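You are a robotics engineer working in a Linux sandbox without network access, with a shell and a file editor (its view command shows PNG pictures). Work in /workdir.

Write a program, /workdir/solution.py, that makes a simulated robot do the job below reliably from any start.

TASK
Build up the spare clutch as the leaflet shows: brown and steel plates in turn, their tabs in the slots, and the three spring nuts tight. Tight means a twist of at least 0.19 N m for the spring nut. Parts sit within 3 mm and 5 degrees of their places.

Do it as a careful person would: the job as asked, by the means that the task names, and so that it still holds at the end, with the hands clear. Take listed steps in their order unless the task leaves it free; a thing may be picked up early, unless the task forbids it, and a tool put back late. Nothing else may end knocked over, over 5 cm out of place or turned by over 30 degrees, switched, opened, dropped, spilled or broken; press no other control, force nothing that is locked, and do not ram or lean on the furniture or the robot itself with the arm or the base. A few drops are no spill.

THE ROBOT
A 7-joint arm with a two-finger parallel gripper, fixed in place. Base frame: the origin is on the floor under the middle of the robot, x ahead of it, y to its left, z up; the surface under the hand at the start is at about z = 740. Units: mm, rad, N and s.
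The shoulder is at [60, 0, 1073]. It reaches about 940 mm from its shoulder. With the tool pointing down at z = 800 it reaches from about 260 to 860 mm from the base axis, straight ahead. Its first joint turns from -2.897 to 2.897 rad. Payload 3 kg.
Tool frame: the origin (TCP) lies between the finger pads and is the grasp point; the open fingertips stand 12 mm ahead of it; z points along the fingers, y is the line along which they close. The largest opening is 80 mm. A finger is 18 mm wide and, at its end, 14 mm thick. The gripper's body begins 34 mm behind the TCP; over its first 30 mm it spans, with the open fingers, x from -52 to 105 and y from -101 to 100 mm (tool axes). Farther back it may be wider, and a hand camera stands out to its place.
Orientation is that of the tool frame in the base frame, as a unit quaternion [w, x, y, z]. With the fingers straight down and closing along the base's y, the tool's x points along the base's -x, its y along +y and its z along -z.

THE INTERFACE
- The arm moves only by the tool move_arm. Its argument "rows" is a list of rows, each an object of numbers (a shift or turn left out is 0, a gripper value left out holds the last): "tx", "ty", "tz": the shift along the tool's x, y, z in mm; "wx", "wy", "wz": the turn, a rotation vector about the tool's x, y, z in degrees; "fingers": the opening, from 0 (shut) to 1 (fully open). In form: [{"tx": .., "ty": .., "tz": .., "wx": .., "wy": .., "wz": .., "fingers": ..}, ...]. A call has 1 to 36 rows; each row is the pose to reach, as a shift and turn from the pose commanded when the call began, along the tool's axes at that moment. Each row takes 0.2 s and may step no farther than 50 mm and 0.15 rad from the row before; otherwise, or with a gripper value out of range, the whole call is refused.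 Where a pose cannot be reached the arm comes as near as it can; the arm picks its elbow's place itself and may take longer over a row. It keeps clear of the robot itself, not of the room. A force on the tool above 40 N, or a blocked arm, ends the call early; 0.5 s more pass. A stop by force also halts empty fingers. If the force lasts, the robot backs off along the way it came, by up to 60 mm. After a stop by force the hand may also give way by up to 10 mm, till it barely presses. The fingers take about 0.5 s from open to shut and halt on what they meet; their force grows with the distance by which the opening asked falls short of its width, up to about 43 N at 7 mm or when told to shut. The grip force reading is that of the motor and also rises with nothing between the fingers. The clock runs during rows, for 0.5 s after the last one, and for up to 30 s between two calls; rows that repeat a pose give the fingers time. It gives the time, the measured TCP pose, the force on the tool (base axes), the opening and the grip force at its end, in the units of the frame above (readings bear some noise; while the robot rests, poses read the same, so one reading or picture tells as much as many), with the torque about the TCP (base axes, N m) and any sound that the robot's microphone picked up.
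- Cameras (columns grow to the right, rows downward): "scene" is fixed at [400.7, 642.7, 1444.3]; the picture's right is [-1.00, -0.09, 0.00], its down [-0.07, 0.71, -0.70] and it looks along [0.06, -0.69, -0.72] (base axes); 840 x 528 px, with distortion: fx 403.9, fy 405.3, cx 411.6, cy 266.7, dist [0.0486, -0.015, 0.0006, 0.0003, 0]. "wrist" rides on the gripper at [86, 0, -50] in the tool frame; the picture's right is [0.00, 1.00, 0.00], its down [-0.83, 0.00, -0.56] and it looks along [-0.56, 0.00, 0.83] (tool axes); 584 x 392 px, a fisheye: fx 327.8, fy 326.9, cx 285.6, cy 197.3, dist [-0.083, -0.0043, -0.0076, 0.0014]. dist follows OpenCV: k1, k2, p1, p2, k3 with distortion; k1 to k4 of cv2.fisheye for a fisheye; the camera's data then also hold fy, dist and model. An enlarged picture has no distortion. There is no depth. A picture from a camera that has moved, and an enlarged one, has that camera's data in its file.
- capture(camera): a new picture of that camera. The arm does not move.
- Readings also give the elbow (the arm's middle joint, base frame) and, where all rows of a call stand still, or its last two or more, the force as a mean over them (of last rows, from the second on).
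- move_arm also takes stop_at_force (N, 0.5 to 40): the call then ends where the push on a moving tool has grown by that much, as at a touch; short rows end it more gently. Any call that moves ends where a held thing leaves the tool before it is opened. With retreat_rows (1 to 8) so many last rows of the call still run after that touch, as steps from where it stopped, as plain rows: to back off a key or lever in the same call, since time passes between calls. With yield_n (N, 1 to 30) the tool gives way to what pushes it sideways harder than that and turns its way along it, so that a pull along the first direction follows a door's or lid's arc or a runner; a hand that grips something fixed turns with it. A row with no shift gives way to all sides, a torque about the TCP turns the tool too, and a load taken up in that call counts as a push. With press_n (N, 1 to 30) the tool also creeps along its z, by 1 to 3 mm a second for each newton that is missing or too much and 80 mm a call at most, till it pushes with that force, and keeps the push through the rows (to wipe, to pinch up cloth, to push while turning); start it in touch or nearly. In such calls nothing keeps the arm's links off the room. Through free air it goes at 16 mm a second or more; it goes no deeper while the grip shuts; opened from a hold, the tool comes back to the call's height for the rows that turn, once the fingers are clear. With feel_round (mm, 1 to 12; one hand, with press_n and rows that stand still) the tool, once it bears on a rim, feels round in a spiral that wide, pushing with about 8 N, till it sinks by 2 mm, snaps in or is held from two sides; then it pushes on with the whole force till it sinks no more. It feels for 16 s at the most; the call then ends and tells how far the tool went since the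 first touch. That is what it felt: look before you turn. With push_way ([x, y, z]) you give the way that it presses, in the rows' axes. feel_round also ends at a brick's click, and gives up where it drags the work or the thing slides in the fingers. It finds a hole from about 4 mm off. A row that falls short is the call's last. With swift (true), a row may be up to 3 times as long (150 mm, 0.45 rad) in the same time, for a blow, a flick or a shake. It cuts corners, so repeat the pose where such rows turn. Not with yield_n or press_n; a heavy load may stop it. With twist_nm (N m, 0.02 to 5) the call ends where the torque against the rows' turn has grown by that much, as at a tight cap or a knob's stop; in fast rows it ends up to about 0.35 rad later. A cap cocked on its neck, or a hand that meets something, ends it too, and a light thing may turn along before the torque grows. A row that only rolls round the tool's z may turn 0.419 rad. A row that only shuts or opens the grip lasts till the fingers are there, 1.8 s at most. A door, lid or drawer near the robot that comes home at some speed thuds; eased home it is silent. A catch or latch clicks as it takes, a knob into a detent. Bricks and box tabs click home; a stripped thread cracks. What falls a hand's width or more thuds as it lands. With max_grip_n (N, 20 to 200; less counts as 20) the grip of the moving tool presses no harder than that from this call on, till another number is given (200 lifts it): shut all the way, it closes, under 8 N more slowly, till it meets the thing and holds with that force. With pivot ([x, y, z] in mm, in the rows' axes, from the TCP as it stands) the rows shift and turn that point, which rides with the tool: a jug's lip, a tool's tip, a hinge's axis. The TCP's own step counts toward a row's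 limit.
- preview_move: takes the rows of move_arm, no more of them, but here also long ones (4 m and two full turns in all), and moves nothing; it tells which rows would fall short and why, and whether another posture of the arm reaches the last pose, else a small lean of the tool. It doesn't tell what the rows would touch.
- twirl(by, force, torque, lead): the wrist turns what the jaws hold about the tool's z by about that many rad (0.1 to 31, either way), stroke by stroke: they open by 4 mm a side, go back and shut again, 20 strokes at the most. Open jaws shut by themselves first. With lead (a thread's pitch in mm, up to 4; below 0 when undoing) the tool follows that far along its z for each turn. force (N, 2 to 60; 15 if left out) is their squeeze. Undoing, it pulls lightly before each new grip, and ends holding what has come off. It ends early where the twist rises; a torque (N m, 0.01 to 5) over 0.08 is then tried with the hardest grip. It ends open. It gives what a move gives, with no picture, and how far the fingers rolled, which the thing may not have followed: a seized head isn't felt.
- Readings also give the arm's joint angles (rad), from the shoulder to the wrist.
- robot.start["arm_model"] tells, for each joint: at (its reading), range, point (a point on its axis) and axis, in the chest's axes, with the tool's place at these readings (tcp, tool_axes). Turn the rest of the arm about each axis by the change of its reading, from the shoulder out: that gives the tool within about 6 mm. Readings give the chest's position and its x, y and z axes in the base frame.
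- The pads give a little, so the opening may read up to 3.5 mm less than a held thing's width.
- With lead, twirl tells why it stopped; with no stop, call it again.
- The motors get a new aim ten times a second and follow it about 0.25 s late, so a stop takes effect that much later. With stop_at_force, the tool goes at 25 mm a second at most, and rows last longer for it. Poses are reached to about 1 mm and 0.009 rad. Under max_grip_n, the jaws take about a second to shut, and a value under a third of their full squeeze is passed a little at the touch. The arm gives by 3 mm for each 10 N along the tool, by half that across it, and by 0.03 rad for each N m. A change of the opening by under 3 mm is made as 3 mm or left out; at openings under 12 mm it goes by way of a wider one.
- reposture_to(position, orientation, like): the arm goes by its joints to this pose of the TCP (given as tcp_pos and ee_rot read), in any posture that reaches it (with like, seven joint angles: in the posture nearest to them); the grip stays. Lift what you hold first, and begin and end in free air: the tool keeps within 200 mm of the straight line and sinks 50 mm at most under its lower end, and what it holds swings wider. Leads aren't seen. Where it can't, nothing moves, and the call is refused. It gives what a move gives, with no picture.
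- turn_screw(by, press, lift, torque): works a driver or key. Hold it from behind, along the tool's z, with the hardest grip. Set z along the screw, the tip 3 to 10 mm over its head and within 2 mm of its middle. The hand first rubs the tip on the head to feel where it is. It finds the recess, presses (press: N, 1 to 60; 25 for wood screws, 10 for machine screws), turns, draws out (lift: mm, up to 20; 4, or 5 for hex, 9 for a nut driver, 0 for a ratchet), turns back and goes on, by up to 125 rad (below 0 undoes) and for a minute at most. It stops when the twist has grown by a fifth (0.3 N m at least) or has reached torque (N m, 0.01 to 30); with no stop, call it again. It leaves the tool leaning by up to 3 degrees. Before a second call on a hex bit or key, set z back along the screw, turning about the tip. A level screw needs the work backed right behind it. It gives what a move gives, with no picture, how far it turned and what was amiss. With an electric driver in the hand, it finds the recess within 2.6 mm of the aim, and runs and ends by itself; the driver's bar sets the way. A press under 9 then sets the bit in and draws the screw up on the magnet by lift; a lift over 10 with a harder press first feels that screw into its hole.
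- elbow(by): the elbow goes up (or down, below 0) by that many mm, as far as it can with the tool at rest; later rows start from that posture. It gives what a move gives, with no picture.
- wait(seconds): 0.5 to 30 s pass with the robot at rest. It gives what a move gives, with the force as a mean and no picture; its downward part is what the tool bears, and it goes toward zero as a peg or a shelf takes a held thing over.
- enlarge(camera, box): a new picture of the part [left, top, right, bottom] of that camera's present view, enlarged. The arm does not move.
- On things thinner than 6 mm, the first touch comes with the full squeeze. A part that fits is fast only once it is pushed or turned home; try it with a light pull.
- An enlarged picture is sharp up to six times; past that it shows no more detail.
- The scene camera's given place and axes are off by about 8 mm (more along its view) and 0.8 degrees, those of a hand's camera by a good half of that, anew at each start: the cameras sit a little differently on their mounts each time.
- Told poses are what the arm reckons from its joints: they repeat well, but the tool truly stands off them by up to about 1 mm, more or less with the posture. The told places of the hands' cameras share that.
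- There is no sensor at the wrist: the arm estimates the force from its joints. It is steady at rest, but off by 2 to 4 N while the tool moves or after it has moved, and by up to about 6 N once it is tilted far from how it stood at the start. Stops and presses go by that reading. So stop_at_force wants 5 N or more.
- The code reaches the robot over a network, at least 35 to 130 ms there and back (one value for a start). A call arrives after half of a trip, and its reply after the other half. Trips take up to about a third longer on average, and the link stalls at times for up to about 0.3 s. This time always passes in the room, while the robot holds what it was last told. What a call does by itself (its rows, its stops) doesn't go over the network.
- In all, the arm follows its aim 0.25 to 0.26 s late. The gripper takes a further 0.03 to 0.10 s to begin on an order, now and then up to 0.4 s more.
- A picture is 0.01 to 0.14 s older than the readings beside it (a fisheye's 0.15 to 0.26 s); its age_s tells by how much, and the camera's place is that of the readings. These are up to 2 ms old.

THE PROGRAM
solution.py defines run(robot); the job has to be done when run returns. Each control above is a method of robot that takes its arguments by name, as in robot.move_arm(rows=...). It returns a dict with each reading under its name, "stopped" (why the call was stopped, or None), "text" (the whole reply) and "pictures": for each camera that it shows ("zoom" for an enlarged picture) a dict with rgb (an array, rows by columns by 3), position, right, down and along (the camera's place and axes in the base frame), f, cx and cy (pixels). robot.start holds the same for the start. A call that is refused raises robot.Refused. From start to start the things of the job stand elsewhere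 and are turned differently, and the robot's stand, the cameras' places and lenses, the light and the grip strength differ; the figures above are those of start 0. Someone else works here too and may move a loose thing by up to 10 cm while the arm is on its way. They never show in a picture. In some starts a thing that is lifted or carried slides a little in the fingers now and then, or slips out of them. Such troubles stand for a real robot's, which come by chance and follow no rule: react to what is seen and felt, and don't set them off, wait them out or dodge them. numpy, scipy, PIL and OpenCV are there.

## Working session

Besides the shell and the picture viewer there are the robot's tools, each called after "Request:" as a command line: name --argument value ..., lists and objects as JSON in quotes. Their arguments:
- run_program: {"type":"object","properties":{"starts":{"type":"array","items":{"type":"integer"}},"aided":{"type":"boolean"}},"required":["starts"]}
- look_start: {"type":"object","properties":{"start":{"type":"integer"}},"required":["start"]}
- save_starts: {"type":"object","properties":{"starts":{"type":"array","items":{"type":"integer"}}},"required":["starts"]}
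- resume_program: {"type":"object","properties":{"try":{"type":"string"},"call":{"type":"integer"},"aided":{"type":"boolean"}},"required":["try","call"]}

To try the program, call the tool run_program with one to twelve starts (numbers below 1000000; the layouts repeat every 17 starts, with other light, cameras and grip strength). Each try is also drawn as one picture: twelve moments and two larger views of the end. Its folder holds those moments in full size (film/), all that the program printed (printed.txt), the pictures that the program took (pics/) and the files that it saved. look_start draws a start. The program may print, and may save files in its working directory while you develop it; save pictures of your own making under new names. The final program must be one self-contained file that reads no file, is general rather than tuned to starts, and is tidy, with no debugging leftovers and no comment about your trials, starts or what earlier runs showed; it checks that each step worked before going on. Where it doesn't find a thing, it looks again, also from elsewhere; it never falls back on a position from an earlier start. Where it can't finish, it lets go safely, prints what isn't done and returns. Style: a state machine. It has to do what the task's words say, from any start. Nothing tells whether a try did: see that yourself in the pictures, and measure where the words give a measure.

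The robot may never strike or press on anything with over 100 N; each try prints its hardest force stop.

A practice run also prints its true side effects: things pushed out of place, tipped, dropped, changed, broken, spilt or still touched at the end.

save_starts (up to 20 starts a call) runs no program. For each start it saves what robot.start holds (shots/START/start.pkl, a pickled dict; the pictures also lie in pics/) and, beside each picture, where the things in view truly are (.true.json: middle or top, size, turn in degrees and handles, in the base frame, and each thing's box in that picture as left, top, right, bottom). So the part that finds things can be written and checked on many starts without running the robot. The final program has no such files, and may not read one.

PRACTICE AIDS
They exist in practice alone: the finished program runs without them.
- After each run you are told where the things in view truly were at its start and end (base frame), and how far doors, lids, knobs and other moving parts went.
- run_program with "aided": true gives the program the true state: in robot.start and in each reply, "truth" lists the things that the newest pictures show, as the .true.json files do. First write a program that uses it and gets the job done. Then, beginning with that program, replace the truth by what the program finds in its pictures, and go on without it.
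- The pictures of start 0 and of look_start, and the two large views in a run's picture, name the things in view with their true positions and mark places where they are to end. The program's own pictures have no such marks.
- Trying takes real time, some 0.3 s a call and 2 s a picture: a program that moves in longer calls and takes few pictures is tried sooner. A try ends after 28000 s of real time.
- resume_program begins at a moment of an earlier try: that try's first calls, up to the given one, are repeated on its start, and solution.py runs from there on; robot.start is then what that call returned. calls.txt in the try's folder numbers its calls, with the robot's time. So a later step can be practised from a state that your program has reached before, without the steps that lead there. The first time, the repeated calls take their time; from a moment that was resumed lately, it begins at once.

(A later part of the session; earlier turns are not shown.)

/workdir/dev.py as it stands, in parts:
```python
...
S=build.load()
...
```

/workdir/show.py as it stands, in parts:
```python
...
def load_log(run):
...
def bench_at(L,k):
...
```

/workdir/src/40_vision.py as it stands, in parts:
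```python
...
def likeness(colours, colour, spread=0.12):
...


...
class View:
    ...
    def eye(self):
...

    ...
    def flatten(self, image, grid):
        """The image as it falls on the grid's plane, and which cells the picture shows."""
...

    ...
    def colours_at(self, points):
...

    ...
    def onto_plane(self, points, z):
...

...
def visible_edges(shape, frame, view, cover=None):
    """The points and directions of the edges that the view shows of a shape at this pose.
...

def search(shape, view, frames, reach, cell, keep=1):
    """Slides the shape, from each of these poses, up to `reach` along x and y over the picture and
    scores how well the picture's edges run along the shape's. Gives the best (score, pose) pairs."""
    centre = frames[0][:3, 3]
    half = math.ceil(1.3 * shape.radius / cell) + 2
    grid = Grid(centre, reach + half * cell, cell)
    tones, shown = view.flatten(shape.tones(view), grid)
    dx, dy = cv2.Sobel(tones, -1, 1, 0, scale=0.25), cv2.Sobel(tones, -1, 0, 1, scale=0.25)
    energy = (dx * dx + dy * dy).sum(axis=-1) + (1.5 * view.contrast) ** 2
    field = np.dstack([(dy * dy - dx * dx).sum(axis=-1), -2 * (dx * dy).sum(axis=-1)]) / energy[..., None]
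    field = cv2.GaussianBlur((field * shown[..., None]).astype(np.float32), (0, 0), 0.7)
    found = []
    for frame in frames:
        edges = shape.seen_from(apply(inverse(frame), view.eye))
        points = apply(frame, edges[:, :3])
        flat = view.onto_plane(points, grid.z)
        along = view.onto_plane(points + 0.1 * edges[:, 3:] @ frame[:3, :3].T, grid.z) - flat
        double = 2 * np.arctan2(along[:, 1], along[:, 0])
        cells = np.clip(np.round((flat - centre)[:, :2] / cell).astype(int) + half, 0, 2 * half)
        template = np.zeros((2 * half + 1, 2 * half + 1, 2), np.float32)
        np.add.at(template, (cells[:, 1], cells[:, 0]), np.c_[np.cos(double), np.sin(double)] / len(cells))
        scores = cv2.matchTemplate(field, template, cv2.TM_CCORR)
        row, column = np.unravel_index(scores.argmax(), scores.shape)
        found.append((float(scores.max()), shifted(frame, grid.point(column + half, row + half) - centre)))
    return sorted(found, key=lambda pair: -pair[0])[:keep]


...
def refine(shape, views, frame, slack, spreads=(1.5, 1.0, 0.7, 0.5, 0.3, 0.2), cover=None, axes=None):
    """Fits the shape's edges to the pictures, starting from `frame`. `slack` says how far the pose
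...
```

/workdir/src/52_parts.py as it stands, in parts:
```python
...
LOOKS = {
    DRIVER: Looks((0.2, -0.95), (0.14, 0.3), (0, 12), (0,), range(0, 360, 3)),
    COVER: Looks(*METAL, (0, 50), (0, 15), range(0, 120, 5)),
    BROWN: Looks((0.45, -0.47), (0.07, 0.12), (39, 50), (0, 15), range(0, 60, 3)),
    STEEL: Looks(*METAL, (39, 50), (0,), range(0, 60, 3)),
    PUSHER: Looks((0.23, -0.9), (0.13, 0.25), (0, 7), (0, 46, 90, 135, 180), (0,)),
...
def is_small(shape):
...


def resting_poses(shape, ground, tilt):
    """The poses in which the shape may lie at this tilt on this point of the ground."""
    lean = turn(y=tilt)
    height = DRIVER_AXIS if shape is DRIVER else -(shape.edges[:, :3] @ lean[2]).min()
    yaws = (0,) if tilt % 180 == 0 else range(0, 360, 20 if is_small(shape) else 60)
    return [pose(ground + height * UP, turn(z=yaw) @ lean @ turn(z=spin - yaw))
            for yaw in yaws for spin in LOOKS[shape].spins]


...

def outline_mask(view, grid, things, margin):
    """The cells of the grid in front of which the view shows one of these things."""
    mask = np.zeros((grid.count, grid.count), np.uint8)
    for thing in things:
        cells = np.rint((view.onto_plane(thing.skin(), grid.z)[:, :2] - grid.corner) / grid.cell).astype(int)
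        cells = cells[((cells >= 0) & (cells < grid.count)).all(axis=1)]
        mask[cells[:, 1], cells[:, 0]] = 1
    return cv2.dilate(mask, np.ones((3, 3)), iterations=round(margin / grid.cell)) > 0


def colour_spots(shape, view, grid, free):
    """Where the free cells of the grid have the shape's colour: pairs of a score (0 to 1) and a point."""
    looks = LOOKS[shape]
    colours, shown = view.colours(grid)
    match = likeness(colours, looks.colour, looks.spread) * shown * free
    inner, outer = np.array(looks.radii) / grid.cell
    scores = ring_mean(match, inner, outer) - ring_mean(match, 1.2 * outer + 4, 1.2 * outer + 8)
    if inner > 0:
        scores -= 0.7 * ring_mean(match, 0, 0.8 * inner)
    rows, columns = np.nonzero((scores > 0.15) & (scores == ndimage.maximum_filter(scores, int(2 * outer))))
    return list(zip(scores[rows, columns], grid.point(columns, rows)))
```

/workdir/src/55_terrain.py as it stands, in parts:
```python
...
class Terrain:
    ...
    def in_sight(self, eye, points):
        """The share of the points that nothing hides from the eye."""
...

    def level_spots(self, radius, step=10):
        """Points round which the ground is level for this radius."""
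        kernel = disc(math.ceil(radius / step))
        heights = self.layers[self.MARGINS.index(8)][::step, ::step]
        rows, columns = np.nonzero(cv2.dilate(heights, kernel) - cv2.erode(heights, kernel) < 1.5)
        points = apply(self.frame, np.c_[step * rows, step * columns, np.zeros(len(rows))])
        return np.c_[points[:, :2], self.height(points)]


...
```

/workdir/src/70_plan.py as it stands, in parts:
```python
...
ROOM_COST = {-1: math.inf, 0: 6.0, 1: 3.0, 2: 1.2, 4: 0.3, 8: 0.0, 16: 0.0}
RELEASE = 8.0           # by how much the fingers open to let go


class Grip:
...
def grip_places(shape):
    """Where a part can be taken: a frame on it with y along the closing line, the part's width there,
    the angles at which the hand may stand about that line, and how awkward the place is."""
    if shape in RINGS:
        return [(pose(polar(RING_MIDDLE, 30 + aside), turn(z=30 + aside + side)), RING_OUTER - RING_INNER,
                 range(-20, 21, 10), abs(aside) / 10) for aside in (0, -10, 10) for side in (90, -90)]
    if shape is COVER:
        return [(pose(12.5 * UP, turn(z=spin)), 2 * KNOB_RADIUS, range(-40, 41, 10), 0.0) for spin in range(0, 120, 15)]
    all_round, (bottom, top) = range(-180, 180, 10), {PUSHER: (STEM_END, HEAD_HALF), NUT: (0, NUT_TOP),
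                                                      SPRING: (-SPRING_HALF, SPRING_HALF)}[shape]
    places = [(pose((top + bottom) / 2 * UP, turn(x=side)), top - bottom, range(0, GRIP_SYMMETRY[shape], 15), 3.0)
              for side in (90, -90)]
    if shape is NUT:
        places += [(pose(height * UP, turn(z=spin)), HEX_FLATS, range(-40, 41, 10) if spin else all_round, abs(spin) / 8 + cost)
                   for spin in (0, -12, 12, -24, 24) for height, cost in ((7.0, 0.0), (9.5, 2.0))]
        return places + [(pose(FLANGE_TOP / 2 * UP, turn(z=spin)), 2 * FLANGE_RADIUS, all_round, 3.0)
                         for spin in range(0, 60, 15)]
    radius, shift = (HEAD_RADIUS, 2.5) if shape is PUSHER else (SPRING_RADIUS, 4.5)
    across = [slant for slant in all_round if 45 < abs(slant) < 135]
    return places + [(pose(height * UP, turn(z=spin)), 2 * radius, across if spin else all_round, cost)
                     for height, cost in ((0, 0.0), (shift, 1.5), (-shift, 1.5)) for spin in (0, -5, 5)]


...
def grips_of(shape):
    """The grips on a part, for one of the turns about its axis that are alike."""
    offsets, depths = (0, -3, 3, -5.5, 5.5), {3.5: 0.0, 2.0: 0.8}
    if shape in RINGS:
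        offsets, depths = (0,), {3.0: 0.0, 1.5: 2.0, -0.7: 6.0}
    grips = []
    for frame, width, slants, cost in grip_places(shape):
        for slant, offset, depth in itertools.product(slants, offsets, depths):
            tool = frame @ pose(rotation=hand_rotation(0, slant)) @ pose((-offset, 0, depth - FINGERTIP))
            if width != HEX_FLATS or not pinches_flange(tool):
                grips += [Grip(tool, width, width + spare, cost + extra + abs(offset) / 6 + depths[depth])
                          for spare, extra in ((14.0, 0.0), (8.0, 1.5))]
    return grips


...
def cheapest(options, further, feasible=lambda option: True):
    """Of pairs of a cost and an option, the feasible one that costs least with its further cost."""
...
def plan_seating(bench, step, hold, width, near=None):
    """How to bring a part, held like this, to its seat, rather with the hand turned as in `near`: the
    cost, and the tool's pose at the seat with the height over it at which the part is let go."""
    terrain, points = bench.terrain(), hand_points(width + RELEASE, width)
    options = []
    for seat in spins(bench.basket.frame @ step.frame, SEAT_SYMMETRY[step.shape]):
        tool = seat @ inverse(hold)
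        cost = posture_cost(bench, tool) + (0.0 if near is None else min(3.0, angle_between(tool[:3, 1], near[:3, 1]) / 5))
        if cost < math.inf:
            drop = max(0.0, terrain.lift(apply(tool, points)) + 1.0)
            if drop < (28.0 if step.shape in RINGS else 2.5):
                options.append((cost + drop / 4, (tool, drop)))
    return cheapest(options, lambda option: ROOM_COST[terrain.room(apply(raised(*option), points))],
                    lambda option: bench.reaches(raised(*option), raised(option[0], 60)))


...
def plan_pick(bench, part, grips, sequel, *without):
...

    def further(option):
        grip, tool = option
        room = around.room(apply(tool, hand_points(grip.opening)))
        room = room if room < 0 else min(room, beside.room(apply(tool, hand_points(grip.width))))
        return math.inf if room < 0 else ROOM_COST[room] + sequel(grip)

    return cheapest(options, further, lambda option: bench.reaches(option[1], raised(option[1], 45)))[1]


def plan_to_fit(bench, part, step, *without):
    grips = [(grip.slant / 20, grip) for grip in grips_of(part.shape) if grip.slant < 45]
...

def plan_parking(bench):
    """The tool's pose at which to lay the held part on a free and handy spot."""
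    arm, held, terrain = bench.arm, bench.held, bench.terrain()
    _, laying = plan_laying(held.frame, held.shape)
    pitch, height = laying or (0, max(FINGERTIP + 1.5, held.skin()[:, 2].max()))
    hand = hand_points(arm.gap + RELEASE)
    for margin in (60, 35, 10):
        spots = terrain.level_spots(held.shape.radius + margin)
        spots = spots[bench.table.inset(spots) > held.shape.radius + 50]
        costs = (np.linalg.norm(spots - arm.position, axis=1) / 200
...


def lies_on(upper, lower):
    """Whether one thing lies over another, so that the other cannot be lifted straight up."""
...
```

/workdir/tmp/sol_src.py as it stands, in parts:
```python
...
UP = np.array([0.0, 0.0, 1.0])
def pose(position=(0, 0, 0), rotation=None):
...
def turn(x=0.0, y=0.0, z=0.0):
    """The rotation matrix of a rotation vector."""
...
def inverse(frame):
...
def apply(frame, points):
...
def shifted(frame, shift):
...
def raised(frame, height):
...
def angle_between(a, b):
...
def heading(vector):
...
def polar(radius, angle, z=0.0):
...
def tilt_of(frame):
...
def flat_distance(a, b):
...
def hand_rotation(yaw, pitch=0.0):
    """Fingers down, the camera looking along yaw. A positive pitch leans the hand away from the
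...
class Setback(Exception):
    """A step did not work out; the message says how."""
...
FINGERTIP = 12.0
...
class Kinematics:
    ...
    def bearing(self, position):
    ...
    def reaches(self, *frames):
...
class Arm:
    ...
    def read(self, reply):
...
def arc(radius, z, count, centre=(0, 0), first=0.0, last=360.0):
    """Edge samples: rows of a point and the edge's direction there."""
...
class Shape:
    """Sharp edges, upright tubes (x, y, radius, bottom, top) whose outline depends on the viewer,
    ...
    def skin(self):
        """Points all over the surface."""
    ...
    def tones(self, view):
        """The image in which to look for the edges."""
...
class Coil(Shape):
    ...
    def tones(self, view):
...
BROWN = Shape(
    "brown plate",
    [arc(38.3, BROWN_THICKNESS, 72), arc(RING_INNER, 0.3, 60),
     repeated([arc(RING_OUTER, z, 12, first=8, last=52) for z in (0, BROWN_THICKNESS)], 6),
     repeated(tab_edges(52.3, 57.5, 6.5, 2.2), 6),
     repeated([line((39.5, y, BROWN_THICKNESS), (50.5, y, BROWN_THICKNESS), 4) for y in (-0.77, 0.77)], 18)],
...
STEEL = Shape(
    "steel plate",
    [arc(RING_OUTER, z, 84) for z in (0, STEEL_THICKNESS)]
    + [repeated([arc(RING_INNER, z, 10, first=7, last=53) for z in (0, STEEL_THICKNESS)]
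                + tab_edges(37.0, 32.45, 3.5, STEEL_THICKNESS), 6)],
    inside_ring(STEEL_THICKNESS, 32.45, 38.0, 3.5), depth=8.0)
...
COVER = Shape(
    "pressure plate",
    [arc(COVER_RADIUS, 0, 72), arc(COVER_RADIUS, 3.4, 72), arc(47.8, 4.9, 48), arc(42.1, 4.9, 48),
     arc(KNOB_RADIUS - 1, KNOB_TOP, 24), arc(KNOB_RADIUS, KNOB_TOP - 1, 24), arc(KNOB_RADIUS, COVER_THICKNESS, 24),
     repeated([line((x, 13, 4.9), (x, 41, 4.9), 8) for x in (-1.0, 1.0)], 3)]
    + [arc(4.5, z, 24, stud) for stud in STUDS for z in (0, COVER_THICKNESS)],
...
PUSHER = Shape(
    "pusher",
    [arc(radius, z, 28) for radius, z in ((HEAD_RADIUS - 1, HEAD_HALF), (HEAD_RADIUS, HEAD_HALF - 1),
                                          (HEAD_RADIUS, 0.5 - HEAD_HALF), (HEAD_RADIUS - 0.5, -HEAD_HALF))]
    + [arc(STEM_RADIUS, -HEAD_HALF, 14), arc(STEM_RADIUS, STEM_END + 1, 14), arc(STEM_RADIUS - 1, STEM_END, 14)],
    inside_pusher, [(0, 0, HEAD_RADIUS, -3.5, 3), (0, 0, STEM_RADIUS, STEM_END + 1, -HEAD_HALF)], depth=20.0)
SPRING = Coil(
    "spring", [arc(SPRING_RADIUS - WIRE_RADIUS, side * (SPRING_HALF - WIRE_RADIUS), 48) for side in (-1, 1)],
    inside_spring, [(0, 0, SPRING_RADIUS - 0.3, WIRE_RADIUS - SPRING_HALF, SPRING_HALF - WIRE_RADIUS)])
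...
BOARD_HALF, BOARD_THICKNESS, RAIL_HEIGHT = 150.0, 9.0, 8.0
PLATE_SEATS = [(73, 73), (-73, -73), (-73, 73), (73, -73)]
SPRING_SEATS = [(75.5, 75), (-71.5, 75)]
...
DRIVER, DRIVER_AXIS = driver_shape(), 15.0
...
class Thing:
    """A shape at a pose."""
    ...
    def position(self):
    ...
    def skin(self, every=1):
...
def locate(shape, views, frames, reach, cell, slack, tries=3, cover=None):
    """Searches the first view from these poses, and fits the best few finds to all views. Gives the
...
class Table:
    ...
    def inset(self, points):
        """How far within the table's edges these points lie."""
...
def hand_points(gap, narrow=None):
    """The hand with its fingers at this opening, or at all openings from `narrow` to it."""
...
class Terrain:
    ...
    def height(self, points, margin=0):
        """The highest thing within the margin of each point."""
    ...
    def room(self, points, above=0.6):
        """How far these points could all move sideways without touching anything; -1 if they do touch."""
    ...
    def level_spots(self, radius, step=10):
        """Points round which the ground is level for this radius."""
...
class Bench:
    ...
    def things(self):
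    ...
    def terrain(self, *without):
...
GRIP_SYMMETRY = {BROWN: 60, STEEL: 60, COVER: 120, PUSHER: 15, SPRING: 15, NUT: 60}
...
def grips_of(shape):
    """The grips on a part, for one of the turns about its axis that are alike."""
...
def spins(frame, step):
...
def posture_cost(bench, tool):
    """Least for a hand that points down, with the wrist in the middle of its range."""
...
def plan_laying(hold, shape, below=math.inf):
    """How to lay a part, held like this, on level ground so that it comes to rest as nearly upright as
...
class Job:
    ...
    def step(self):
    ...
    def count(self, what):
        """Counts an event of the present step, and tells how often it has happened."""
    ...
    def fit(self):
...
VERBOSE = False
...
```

View /workdir/tmp/m.png

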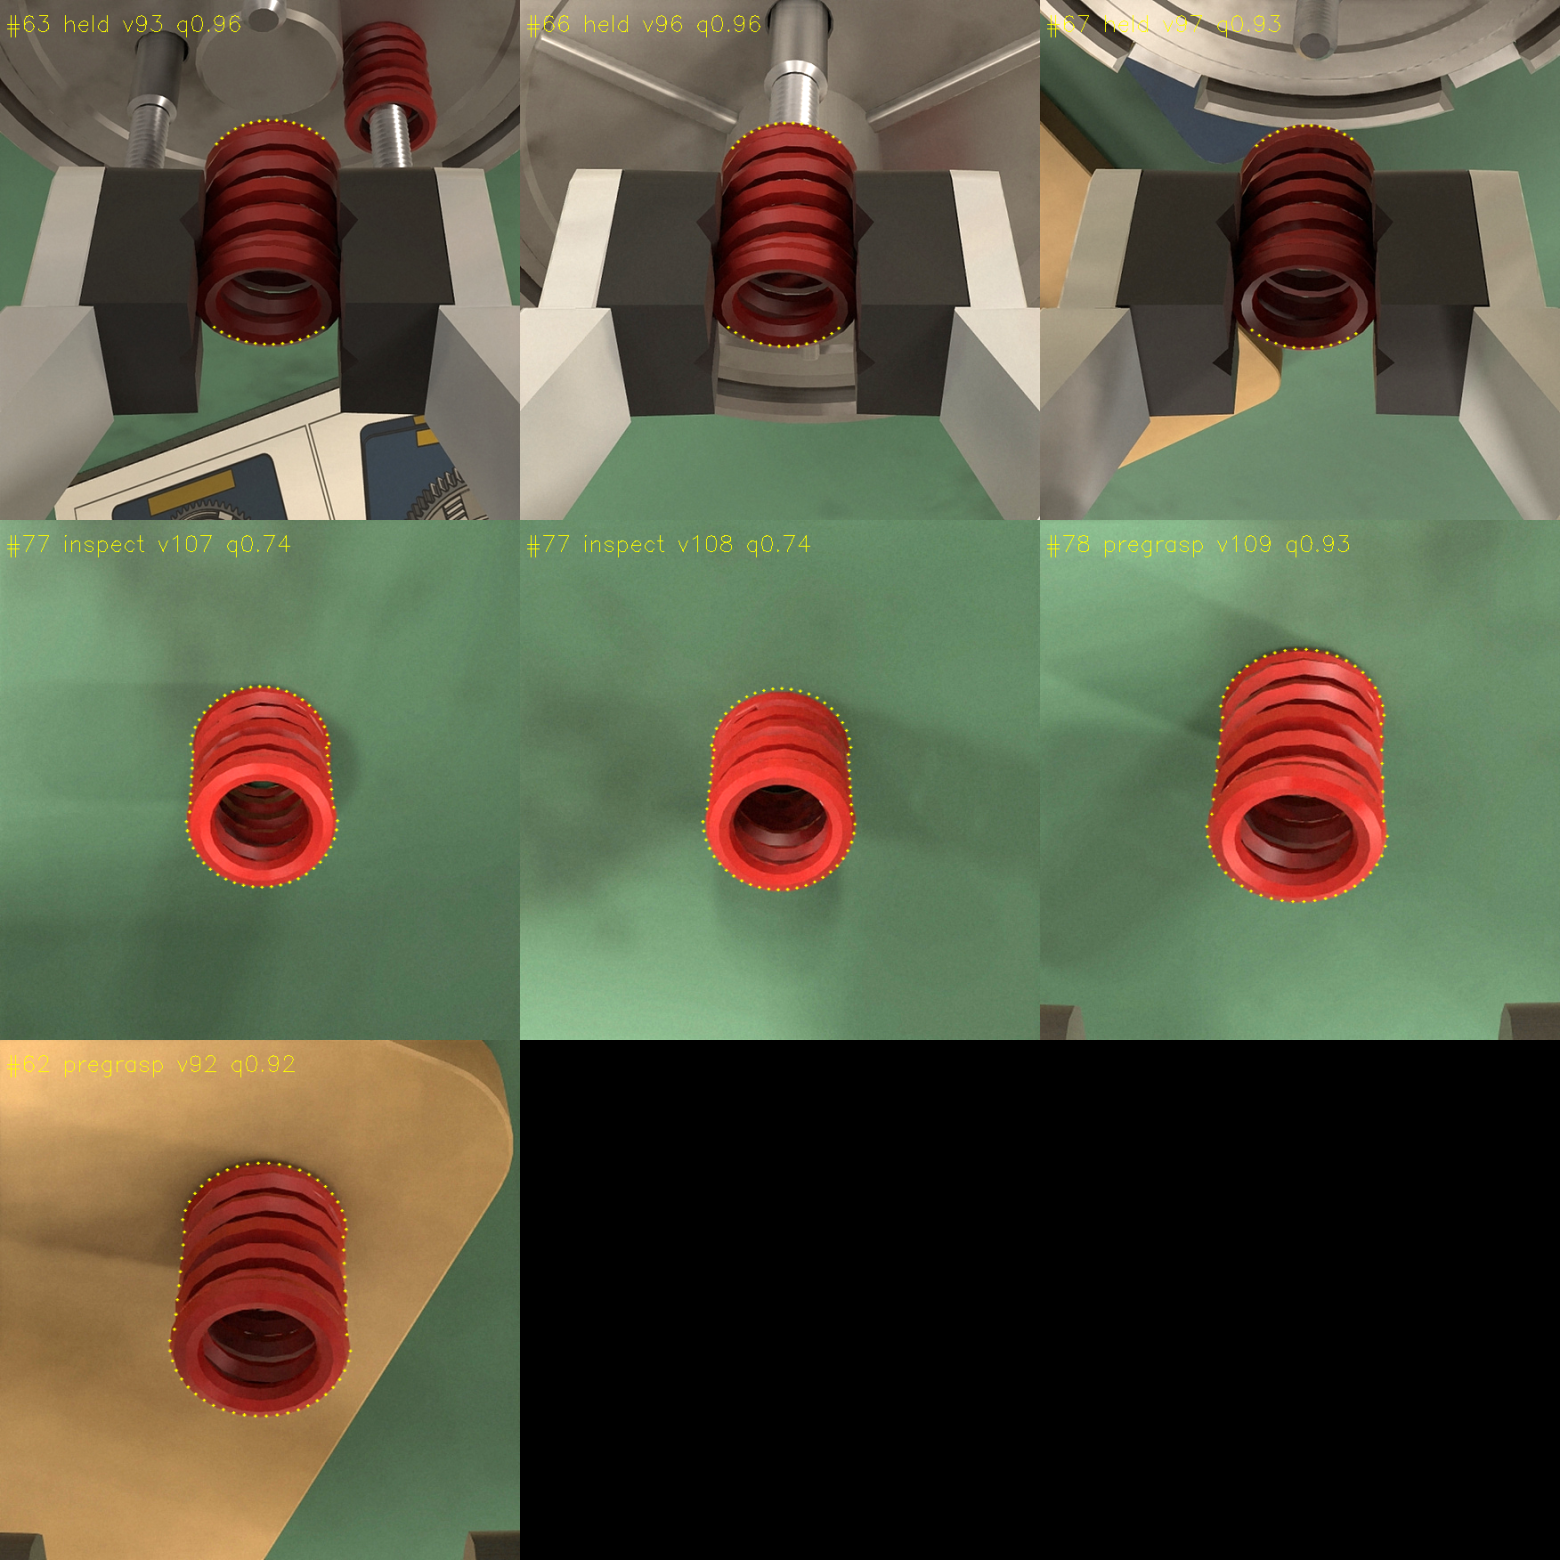

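```bash
cd /workdir; cat > t15.py <<'E'
from show import *
import itertools, collections, math
L=load_log(sys.argv[1]); k=int(sys.argv[2]); b,part=bench_at(L,k)
if len(sys.argv)>3: part=S.Thing(part.shape,L['fits'][int(sys.argv[3])][3]); b.loose=[t for t in b.loose if np.linalg.norm(t.position-part.position)>15]+[part]
print(part.shape.name,part.position.round(1),S.tilt_of(part.frame),S.heading(part.axis),'bearing',b.bearing(part.position))
beside,around=b.terrain(part),b.terrain()
c=collections.Counter(); ok=[]
for frame,g in itertools.product(S.spins(part.frame,S.GRIP_SYMMETRY[part.shape]),S.grips_of(part.shape)):
    tool=frame@g.tool
    if tool[2,2]>-0.55 or S.posture_cost(b,tool)==math.inf: continue
    P=S.apply(tool,S.hand_points(g.opening))
    if around.room(P)<0 or beside.room(S.apply(tool,S.hand_points(g.width)))<0:
        bad=P[:,2]<around.height(P)+.6; c['finger' if bad[:2*len(S.FINGER_POINTS)].any() or not bad.any() else 'body']+=1; continue
    lay=S.plan_laying(S.inverse(g.tool),part.shape)[0]<math.inf
    if c['ik']>150 : c['untested']+=1; continue
    c['ik']+=1
    r=b.reaches(tool); c['reach' if r else 'noreach',lay]+=1
    ok.append((round(S.heading(-tool[:3,0])-b.bearing(tool[:3,3])),round(S.angle_between(tool[:3,2],-S.UP)),r))
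print(c); print(sorted(set(ok))[:60])
E
python3 t15.py 020_start18 9 3; grep "#" runs/020_start18/printed.txt | head -5 | cut -c1-150;  python3 show.py 020_start18 4 400 3 v27-28; sed -n '/screw step 13/,$p' runs/020_start17/printed.txt | grep -v basket | cut -c1-130 | head -50
```

```text
pusher [790.4 290.5 749. ] 46.42120100653582 -3.857794989902233 bearing 21.68985265693225
Counter({'finger': 9855, 'body': 165})
[]
    #0 inspect pusher v24 q 0.55 [798.7 299.1 747.3] tilt 89.1 yaw -70.2 err [ 0.1  0.2 -0.4] tilt 90 yaw -71.0
    #1 pregrasp pusher v25 q 0.76 [798.2 298.9 746.9] tilt 89.9 yaw -71.4 err [-0.4 -0.1 -0.8] tilt 90 yaw -71.0
    #2 inspect pusher v31 q 0.76 [790.3 290.5 749.1] tilt 46.3 yaw 0.0 err [ 0.2 -0.6  0.4] tilt 46 yaw -78.0
    #3 inspect pusher v33 q 0.74 [790.4 290.5 749. ] tilt 46.4 yaw 0.0 err [ 0.3 -0.6  0.2] tilt 46 yaw -78.0
    #4 inspect pusher v35 q 0.77 [790.6 290.5 748.7] tilt 46.3 yaw 0.0 err [ 0.5 -0.6 -0. ] tilt 46 yaw -78.0
[100] screw step 13 call 521 t 1137 cpu 84
    #121 nut nut v153 q 0.67 [572.  -32.6 823.6] tilt 0.2 yaw 45.8 err [ 0.  -0.7 -0.1] tilt 0 yaw 136.0
      nut at [ 0.04  0.   39.98] yaw -14.2
      stroke True 9.2 [ 3.  -1.8 -0.8] [572.2 -33.7 838.6] [-0.24, 0.13, -0.13] yaw -74.4
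      stroke True 9.2 [ 1.7 -3.5 -0.9] [572.2 -33.3 839.2] [-0.01, -0.09, -0.11] yaw -74.5
      stroke True 8.9 [ 3.  -3.4 -0.1] [572.2 -33.3 839.2] [-0.16, 0.01, -0.05] yaw -74.4
      stroke True 9.2 [ 3.  -2.9 -0.7] [572.2 -33.4 839. ] [-0.25, 0.04, -0.12] yaw -74.6
[102] screw step 13 call 542 t 1193 cpu 85
    #123 nut nut v155 q 0.72 [572.2 -32.6 821.1] tilt 0.2 yaw 45.5 err [ 0.2 -0.7 -0.6] tilt 0 yaw -104.0
      nut at [-0.01  0.07 37.29] yaw -14.5
      stroke True 9.2 [-3.4 -1.7  0.3] [572.1 -32.6 836.8] [-0.14, -0.16, 0.0] yaw -74.4
      stroke True 9.2 [ 0.8 -2.3 -1.3] [572.1 -32.6 836.8] [-0.05, 0.1, -0.12] yaw -74.6
      stroke True 8.9 [-0.3 -2.6 -1.2] [572.2 -32.6 836.9] [0.1, 0.09, -0.17] yaw -74.7
      stroke True 9.2 [ 0.  -0.6 -0.2] [572.2 -32.3 837. ] [-0.34, 0.26, -0.01] yaw -74.9
[104] screw step 13 call 563 t 1247 cpu 86
    #125 nut nut v157 q 0.76 [572.6 -32.3 818. ] tilt 0.2 yaw 45.7 err [-0.4 -0.3 -0.7] tilt 0 yaw 16.0
      nut at [ 0.31  0.35 34.3 ] yaw -14.3
      tighten True 9.2 [ 0.4 -0.4  0.6] [0.1, 0.06, 0.05] 39.1 yaw 88.1
      tighten True 9.2 [ 0.5 -1.  -1.2] [-0.09, 0.2, 0.02] 39.0 yaw 70.0
      tighten True 9.2 [0.8 0.4 0.3] [-0.17, 0.22, -0.03] 38.5 yaw 51.7
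      tighten True 9.2 [-0.7 -0.1 -1.8] [-0.04, 0.0, 0.1] 39.0 yaw 33.8
      tighten True 9.2 [-0.6 -0.9 -0.3] [-0.06, 0.05, 0.11] 39.0 yaw 15.9
      tighten True 9.2 [ 0.2  0.5 -1.1] [-0.25, 0.11, -0.1] 39.2 yaw -2.2
      tighten True 9.2 [-0.1 -0.9 -0.5] [-0.23, 0.07, 0.06] 38.6 yaw -19.9
      tighten True 9.2 [ 1.3 -1.4 -1. ] [-0.08, 0.26, -0.08] 39.1 yaw -37.9
[106] screw step 13 call 579 t 1280 cpu 87
    #127 nut nut v159 q 0.76 [572.7 -32.4 817.5] tilt 0.2 yaw 22.3 err [-0.3 -0.5 -1.2] tilt 0 yaw -128.0
      nut at [ 0.19  0.21 33.98] yaw 22.3
      tighten True 9.2 [-0.9 -2.4 -0.7] [-0.14, 0.1, 0.06] 39.1 yaw 64.1
      tighten True 9.2 [-3.3 -4.3 -1.9] [-0.02, -0.15, 0.06] 38.9 yaw 46.2
      tighten True 9.2 [-3.7 -0.2 -0.4] [0.0, 0.24, 0.17] 39.2 yaw 28.2
      tighten True 9.2 [-3.7  2.3 -0.7] [-0.26, 0.03, 0.0] 39.4 yaw 10.2
      tighten True 9.5 [-0.6  1.5  0.5] [-0.15, 0.15, -0.05] 38.3 yaw -7.8
      tighten True 9.7 [ 0.  -0.2 -0.7] [-0.11, -0.11, 0.28] 38.6 yaw -25.7
[108] finish step 13 call 593 t 1308 cpu 87
The clutch is built and its three nuts are tight.
```

View /workdir/tmp/m.png

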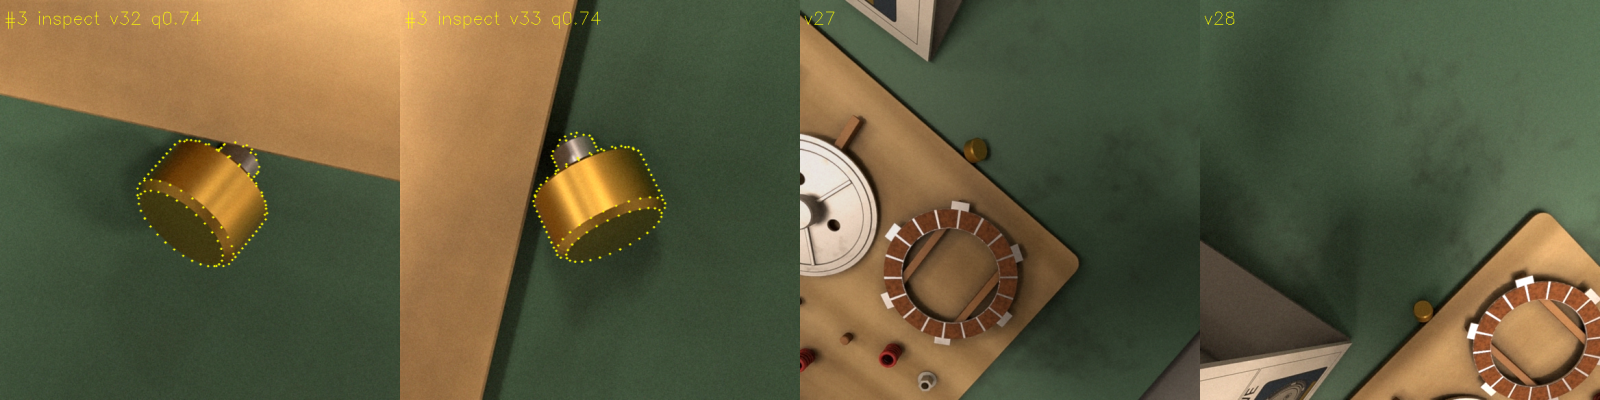

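```bash
cd /workdir; grep -n "free spot" -B3 runs/020_start22/printed.txt | head -12 | cut -c1-150; cat > t16.py <<'E'
from show import *
L=load_log('020_start22'); k=[i for i,s in enumerate(L['states']) if s['state']=='park' and s['held'][0]=='pressure plate'][0]
b,part=bench_at(L,k); T=b.terrain(); print(k,b.table.half,S.plan_laying(b.held.frame,b.held.shape), b.held.frame.round(1))
for m in (60,35,10):
    s=T.level_spots(b.held.shape.radius+m); print(m,len(s),(b.table.inset(s)>b.held.shape.radius+50).sum(),(b.table.inset(s)>b.held.shape.radius+15).sum())
h=np.clip((T.layers[0]-738)*5,0,255).astype(np.uint8); cv2.imwrite('tmp/m.png',cv2.resize(h,None,fx=.7,fy=.7))
E
python3 t16.py; cat t12.py | head -40
```

```text
288-Setback: the pressure plate caught on its way to its seat.
289-[76] recover step 6 call 341 t 684 cpu 72
290-[77] park step 6 call 343 t 687 cpu 72
291:Setback: there is no free spot for the pressure plate.
292-[78] recover step 6 call 343 t 687 cpu 75
293-[79] park step 6 call 345 t 693 cpu 75
294:Setback: there is no free spot for the pressure plate.
295-[80] recover step 6 call 345 t 693 cpu 78
296-[81] park step 6 call 347 t 698 cpu 78
297:Setback: there is no free spot for the pressure plate.
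298-[82] recover step 6 call 347 t 698 cpu 81
299-[83] park step 6 call 349 t 704 cpu 81
77 [339.41 589.77] (np.float64(0.13168021275529834), (0, np.float64(21.941986375387422))) [[-0.9  0.5  0.  -5.2]
 [ 0.5  0.9 -0.  -0.1]
 [-0.   0.  -1.  21.3]
 [ 0.   0.   0.   1. ]]
60 690 76 96
35 1459 306 369
10 2092 417 727
# refine cached loose poses with close views, plan
from t11 import *
for n in map(int,sys.argv[1:]):
    b,V,D=bench_of(n); f=f'tmp/close{n}.pkl'; SH={x.name:x for x in S.LOOKS}
    if os.path.exists(f): b.loose=[S.Thing(SH[a],F) for a,F in pickle.load(open(f,'rb'))]
    else:
        for i,p in enumerate(b.loose):
            vs=[x for x in D['parts'] if np.linalg.norm(x[1]-S.apply(p.frame,sum(p.shape.bounds)/2))<7 and S.TRUE_NAME[p.shape.name] in x[0]] if p.shape is not S.DRIVER else []
            if vs:
                T=b.terrain(p); g=np.r_[p.position[:2],min(p.position[2],T.height(p.position+S.polar(S.LOOKS[p.shape].radii[0],45)))]
                fr,q=S.identify(p.shape,[unpack(d) for d in vs[0][4]],g,14,T.buries,p.frame); b.loose[i]=S.Thing(p.shape,fr)
                if abs(S.tilt_of(fr)-vs[0][3])>5 or q<0.5: print('  odd',n,p.shape.name,q,S.tilt_of(fr),vs[0][3])
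            elif p.shape is not S.DRIVER: print('  no close view',n,p.shape.name,p.position)
        pickle.dump([(x.shape.name,x.frame) for x in b.loose],open(f,'wb'))
    print('start',n); ALL=list(b.loose); order=[s.shape for s in S.STEPS]
    for p in ALL:
        if p.shape is S.DRIVER: continue
        k=order.index(p.shape)
        b.fitted=[S.Thing(s.shape,b.basket.frame@s.frame) for s in S.STEPS[:k]]
        b.loose=[o for o in ALL if o.shape is S.DRIVER or order.index(o.shape)>=k]
        t=time.time(); plan=S.plan_to_fit(b,p,S.STEPS[k]); how='fit'
        if not plan: plan=S.plan_to_lay(b,p,S.tilt_of(p.frame)-25) or S.plan_to_lay(b,p,190); how='lay'
        if plan and how=='fit' and plan[0].slant<1 and S.tilt_of(p.frame)<20 and time.time()-t<5: continue
        if plan:
            g,T=plan; H=S.inverse(g.tool)
            extra=S.plan_seating(b,S.STEPS[k],H,g.width) if how=='fit' else S.plan_laying(H,p.shape)
            print('  %-14s tilt %3.0f r %3.0f %s slant %3.0f lean %3.0f w %.0f open %.0f cost %.1f room %d seq %.1f %s %.1fs'%(p.shape.name,S.tilt_of(p.frame),np.hypot(*p.position[:2]),how,g.slant,S.angle_between(T[:3,2],-S.UP),g.width,g.opening,g.cost,b.terrain().room(S.apply(T,S.hand_points(g.opening))),extra[0],np.round(extra[1] if how=='lay' else extra[1][1],1),time.time()-t))
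        else: print('  %-14s tilt %3.0f NO PLAN %.1fs'%(p.shape.name,S.tilt_of(p.frame),time.time()-t))
```

View /workdir/tmp/m.png

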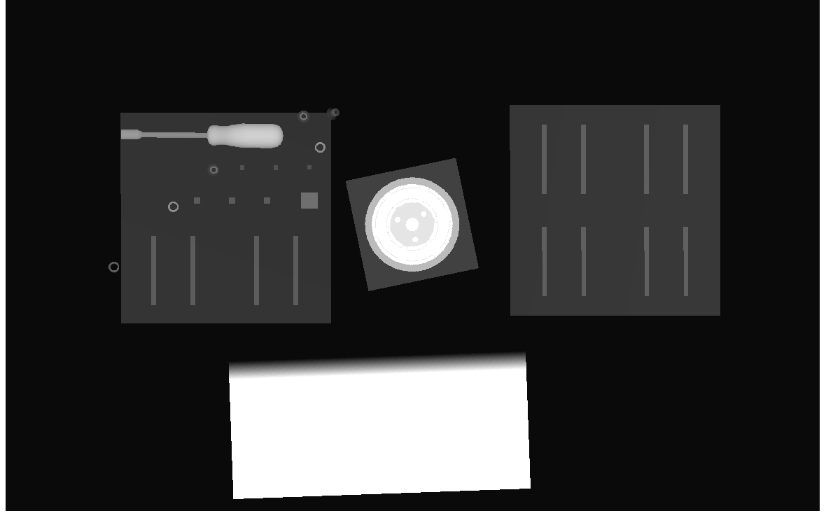

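```bash
cd /workdir; cp -r src tmp/src_v020; python3 - <<'E'
import re
def sub(f,a,b,n=1):
    p='src/'+f; s=open(p).read(); assert s.count(a)>=1,(f,a); assert n!=1 or s.count(a)==1,(f,a,s.count(a)); open(p,'w').write(s.replace(a,b))
# --- search: blank out known things
sub('40_vision.py','''def search(shape, view, frames, reach, cell, keep=1):
    """Slides the shape, from each of these poses, up to `reach` along x and y over the picture and
    scores how well the picture's edges run along the shape's. Gives the best (score, pose) pairs."""''',
'''def outline_mask(view, grid, things, margin):
    """The cells of the grid in front of which the view shows one of these things."""
    mask = np.zeros((grid.count, grid.count), np.uint8)
    for thing in things:
        cells = np.rint((view.onto_plane(thing.skin(), grid.z)[:, :2] - grid.corner) / grid.cell).astype(int)
        cells = cells[((cells >= 0) & (cells < grid.count)).all(axis=1)]
        mask[cells[:, 1], cells[:, 0]] = 1
    return cv2.dilate(mask, np.ones((3, 3)), iterations=round(margin / grid.cell)) > 0


def search(shape, view, frames, reach, cell, keep=1, masked=()):
    """Slides the shape, from each of these poses, up to `reach` along x and y over the picture and
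    scores how well the picture's edges, but for those of the `masked` things, run along the shape's.
    Gives the best (score, pose) pairs."""''')
sub('40_vision.py','''    tones, shown = view.flatten(shape.tones(view), grid)
''','''    tones, shown = view.flatten(shape.tones(view), grid)
    shown &= ~outline_mask(view, grid, masked, 1.0)
''')
s=open('src/52_parts.py').read()
a=s.index('def outline_mask'); b=s.index('def colour_spots'); s=s[:a]+s[b:]
a=s.index('def resting_poses'); b=s.index('def colour_spots')
s=s[:a]+'''def resting_poses(shape, ground, tilt, step=None, spins=None):
    """The poses in which the shape may lie at this tilt on this point of the ground."""
    lean = turn(y=tilt)
    height = DRIVER_AXIS if shape is DRIVER else -(shape.edges[:, :3] @ lean[2]).min()
    yaws = (0,) if tilt % 180 == 0 else range(0, 360, step or (20 if is_small(shape) else 60))
    return [pose(ground + height * UP, turn(z=yaw) @ lean @ turn(z=spin - yaw))
            for yaw in yaws for spin in spins or LOOKS[shape].spins]


def flipped(frame):
    return frame @ pose(rotation=turn(x=180))


def right_colour(shape, frame, views, cover=None):
    """The plates' rims are much alike: tells whether this one is brown if, and only if, it should be."""
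    if shape not in (BROWN, STEEL, COVER):
        return True
    face = Shape("face", [arc(radius, 3.5, 60) for radius in (41, 45, 49)])
    brown = [likeness(view.colours_at(points), LOOKS[BROWN].colour, (0.12, 0.2)) > 0.3
             for view in views for points in visible_edges(face, frame, view, cover)[:1] if len(points)]
    if VERBOSE and brown: print('      brown', shape.name, np.concatenate(brown).mean().round(2))  # DEV
    return bool(brown) and (np.concatenate(brown).mean() > 0.4) == (shape is BROWN)


def best_fit(shape, views, fits, cover=None):
    """Of these pairs of a pose and its quality, the one that accounts for most edges."""
    def merit(fit):
        return (fit[1] - 0.4) * sum(len(visible_edges(shape, fit[0], view, cover)[0]) for view in views)

    fits = [(frame, quality * right_colour(shape, frame, views, cover)) for frame, quality in fits]
    frame, quality = max(fits, key=merit)
    if shape is PUSHER:
        frame, quality = max((frame, quality), refine(shape, views, flipped(frame), (1, 1, 1, 3, 3, 3), cover=cover), key=merit)
    return flipped(frame) if shape is SPRING and tilt_of(frame) > 90 else frame, quality


def identify(shape, views, ground, reach, cover=None, likely=None):
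    """Finds how the shape lies near this point of the ground. Gives the pose and its quality."""
    cell = 0.4 if is_small(shape) else 1.0
    slack = (4, 4, 4) + ((0.1, 0.1, 3) if shape is DRIVER else (15, 15, 15))
    guesses = [resting_poses(shape, ground, tilt) for tilt in LOOKS[shape].tilts] + [[likely]] * (likely is not None)
    return best_fit(shape, views, [locate(shape, views, frames, reach, cell, slack, 2, cover) for frames in guesses], cover)


'''+s[b:]
open('src/52_parts.py','w').write(s)

# --- grips, parking, nudging
sub('70_plan.py','''for height, cost in ((0, 0.0), (shift, 1.5), (-shift, 1.5)) for spin in (0, -5, 5)]''',
'''for height, cost in ((0, 0.0), (shift, 1.5), (-shift, 1.5)) for spin in (0, -6, 6, -13, 13)]''')
sub('70_plan.py','''across if spin else all_round, cost)''','''across if spin else all_round, cost + spin ** 2 / 60)''')
sub('70_plan.py','''{3.5: 0.0, 2.0: 0.8}''','''{3.5: 0.0, 2.0: 0.8, 0.7: 5.0}''')
sub('70_plan.py','''{3.0: 0.0, 1.5: 2.0, -0.7: 6.0}''','''{3.0: 0.0, 1.5: 2.0, -0.7: 6.0, -1.3: 10.0}''')
sub('70_plan.py','''    return cheapest(options, lambda option: ROOM_COST[terrain.room(apply(raised(*option), points))],
                    lambda option: bench.reaches(raised(*option), raised(option[0], 60)))
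''','''
    def further(option):
        cost = ROOM_COST[terrain.room(apply(raised(*option), points))]
        if step.shape is PUSHER:
            tool = raised(option[0], 8)
            cost += 4 * (1 - terrain.in_sight(apply(tool, bench.eye.mount[:3, 3]), Thing(PUSHER, tool @ hold).skin(90)))
        return cost

    return cheapest(options, further, lambda option: bench.reaches(raised(*option), raised(option[0], 60)))
''')
s=open('src/70_plan.py').read()
a=s.index('def plan_parking'); b=s.index('def lies_on')
s=s[:a]+'''def parking_spots(bench, shape, margin):
    """Level ground with this margin round the shape, and for a plate also the free pairs of rails."""
    terrain = bench.terrain()
    spots = terrain.level_spots(shape.radius + margin)
    spots = list(spots[bench.table.inset(spots) > shape.radius + 40])
    for board, seats in ((bench.plate_board, PLATE_SEATS), (bench.spring_board, SPRING_SEATS)):
        rails = [apply(board.frame, (x, y, RAIL_HEIGHT)) for x, y in seats if not is_small(shape)]
        spots += [spot for spot in rails if terrain.lift(spot + shape.skin[::7] * (1, 1, 0), 8) < 1.5]
    return spots


def plan_parking(bench):
    """The tool's pose at which to lay the held part on a free and handy spot."""
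    arm, held, terrain = bench.arm, bench.held, bench.terrain()
    _, laying = plan_laying(held.frame, held.shape)
    pitch, height = laying or (0, max(FINGERTIP + 1.5, held.skin()[:, 2].max()))
    hand = hand_points(arm.gap + RELEASE)
    for margin in (60, 35, 10):
        options = []
        for spot, swing in itertools.product(parking_spots(bench, held.shape, margin), range(-90, 151, 30)):
            reach = flat_distance(spot, arm.kinematics.shoulder)
            if 280 < reach < 740:
                rotation = hand_rotation(bench.bearing(spot) + swing, pitch)
                tool = pose(spot + height * UP - (rotation @ held.position) * (1, 1, 0), rotation)
                options.append((flat_distance(spot, arm.position) / 200 + abs(reach - 520) / 100 + abs(swing) / 150, tool))
        _, tool = cheapest(options, lambda tool: 0.0 if terrain.room(apply(tool, hand), 0.3) >= 4 else math.inf,
                           lambda tool: bench.reaches(tool, raised(tool, 45)))
        if tool is not None:
            return tool
    raise Setback("there is no free spot for the %s" % held.shape.name)


def plan_nudge(bench, part):
    """How to push a part, with the fingers shut, to where there is more room for them: the tool's first
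    and last pose, or None."""
    terrain, hand, body = bench.terrain(part), hand_points(0.0), part.skin(3)
    tips = hand[hand[:, 2] > 0]
    options = []
    for way, swing, pitch in itertools.product(range(0, 360, 30), range(-90, 181, 30), (0, -18, 18, -33, 36)):
        push, rotation = polar(1.0, way), hand_rotation(bench.bearing(part.position) + swing, pitch)
        behind = ((body - part.position) @ push).min() - (tips @ rotation.T @ push).max() - 3
        tool = pose(part.position + behind * push, rotation)
        goal = part.position + NUDGE * push
        crowding = terrain.height(goal + np.array([polar(25, a) for a in range(0, 360, 45)]), 8) > body[:, 2].min() + 2
        inward = flat_distance(goal, bench.arm.kinematics.shoulder) - flat_distance(part.position, bench.arm.kinematics.shoulder)
        if bench.table.inset(goal) > 80 and all(terrain.lift(body + k * push) < terrain.lift(body) + 1.5 for k in range(4, NUDGE, 4)):
            options.append((crowding.sum() + inward / 15 + abs(pitch) / 25 + abs(swing) / 150, [tool, push]))

    def further(option):
        tool, push = option
        lift = max(terrain.lift(apply(shifted(tool, k * push), hand), 1) for k in range(0, NUDGE + 4, 6))
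        option[0] = tool = raised(tool, lift + 1.0)
        overlap = body[:, 2].max() - apply(tool, tips)[:, 2].min()
        return 6.0 / overlap if overlap > 2.5 and bench.terrain().room(apply(tool, hand)) >= 1 else math.inf

    _, best = cheapest(options, further, lambda option: bench.reaches(option[0], raised(option[0], 45)))
    return best and (best[0], shifted(best[0], (NUDGE + 3) * best[1]))


'''+s[b:]
s=s.replace('''RELEASE = 8.0           # by how much the fingers open to let go
''','''RELEASE = 8.0           # by how much the fingers open to let go
NUDGE = 32              # how far a part that cannot be gripped is pushed
''')
open('src/70_plan.py','w').write(s)
sub('55_terrain.py','def level_spots(self, radius, step=10):','def level_spots(self, radius, step=15):')
E
grep -n "level_spots" -A8 src/55_terrain.py | head -12
```

```text
92:    def level_spots(self, radius, step=15):
93-        """Points round which the ground is level for this radius."""
94-        kernel = disc(math.ceil(radius / step))
95-        heights = self.layers[self.MARGINS.index(8)][::step, ::step]
96-        rows, columns = np.nonzero(cv2.dilate(heights, kernel) - cv2.erode(heights, kernel) < 1.5)
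97-        points = apply(self.frame, np.c_[step * rows, step * columns, np.zeros(len(rows))])
98-        return np.c_[points[:, :2], self.height(points)]
99-
100-
```

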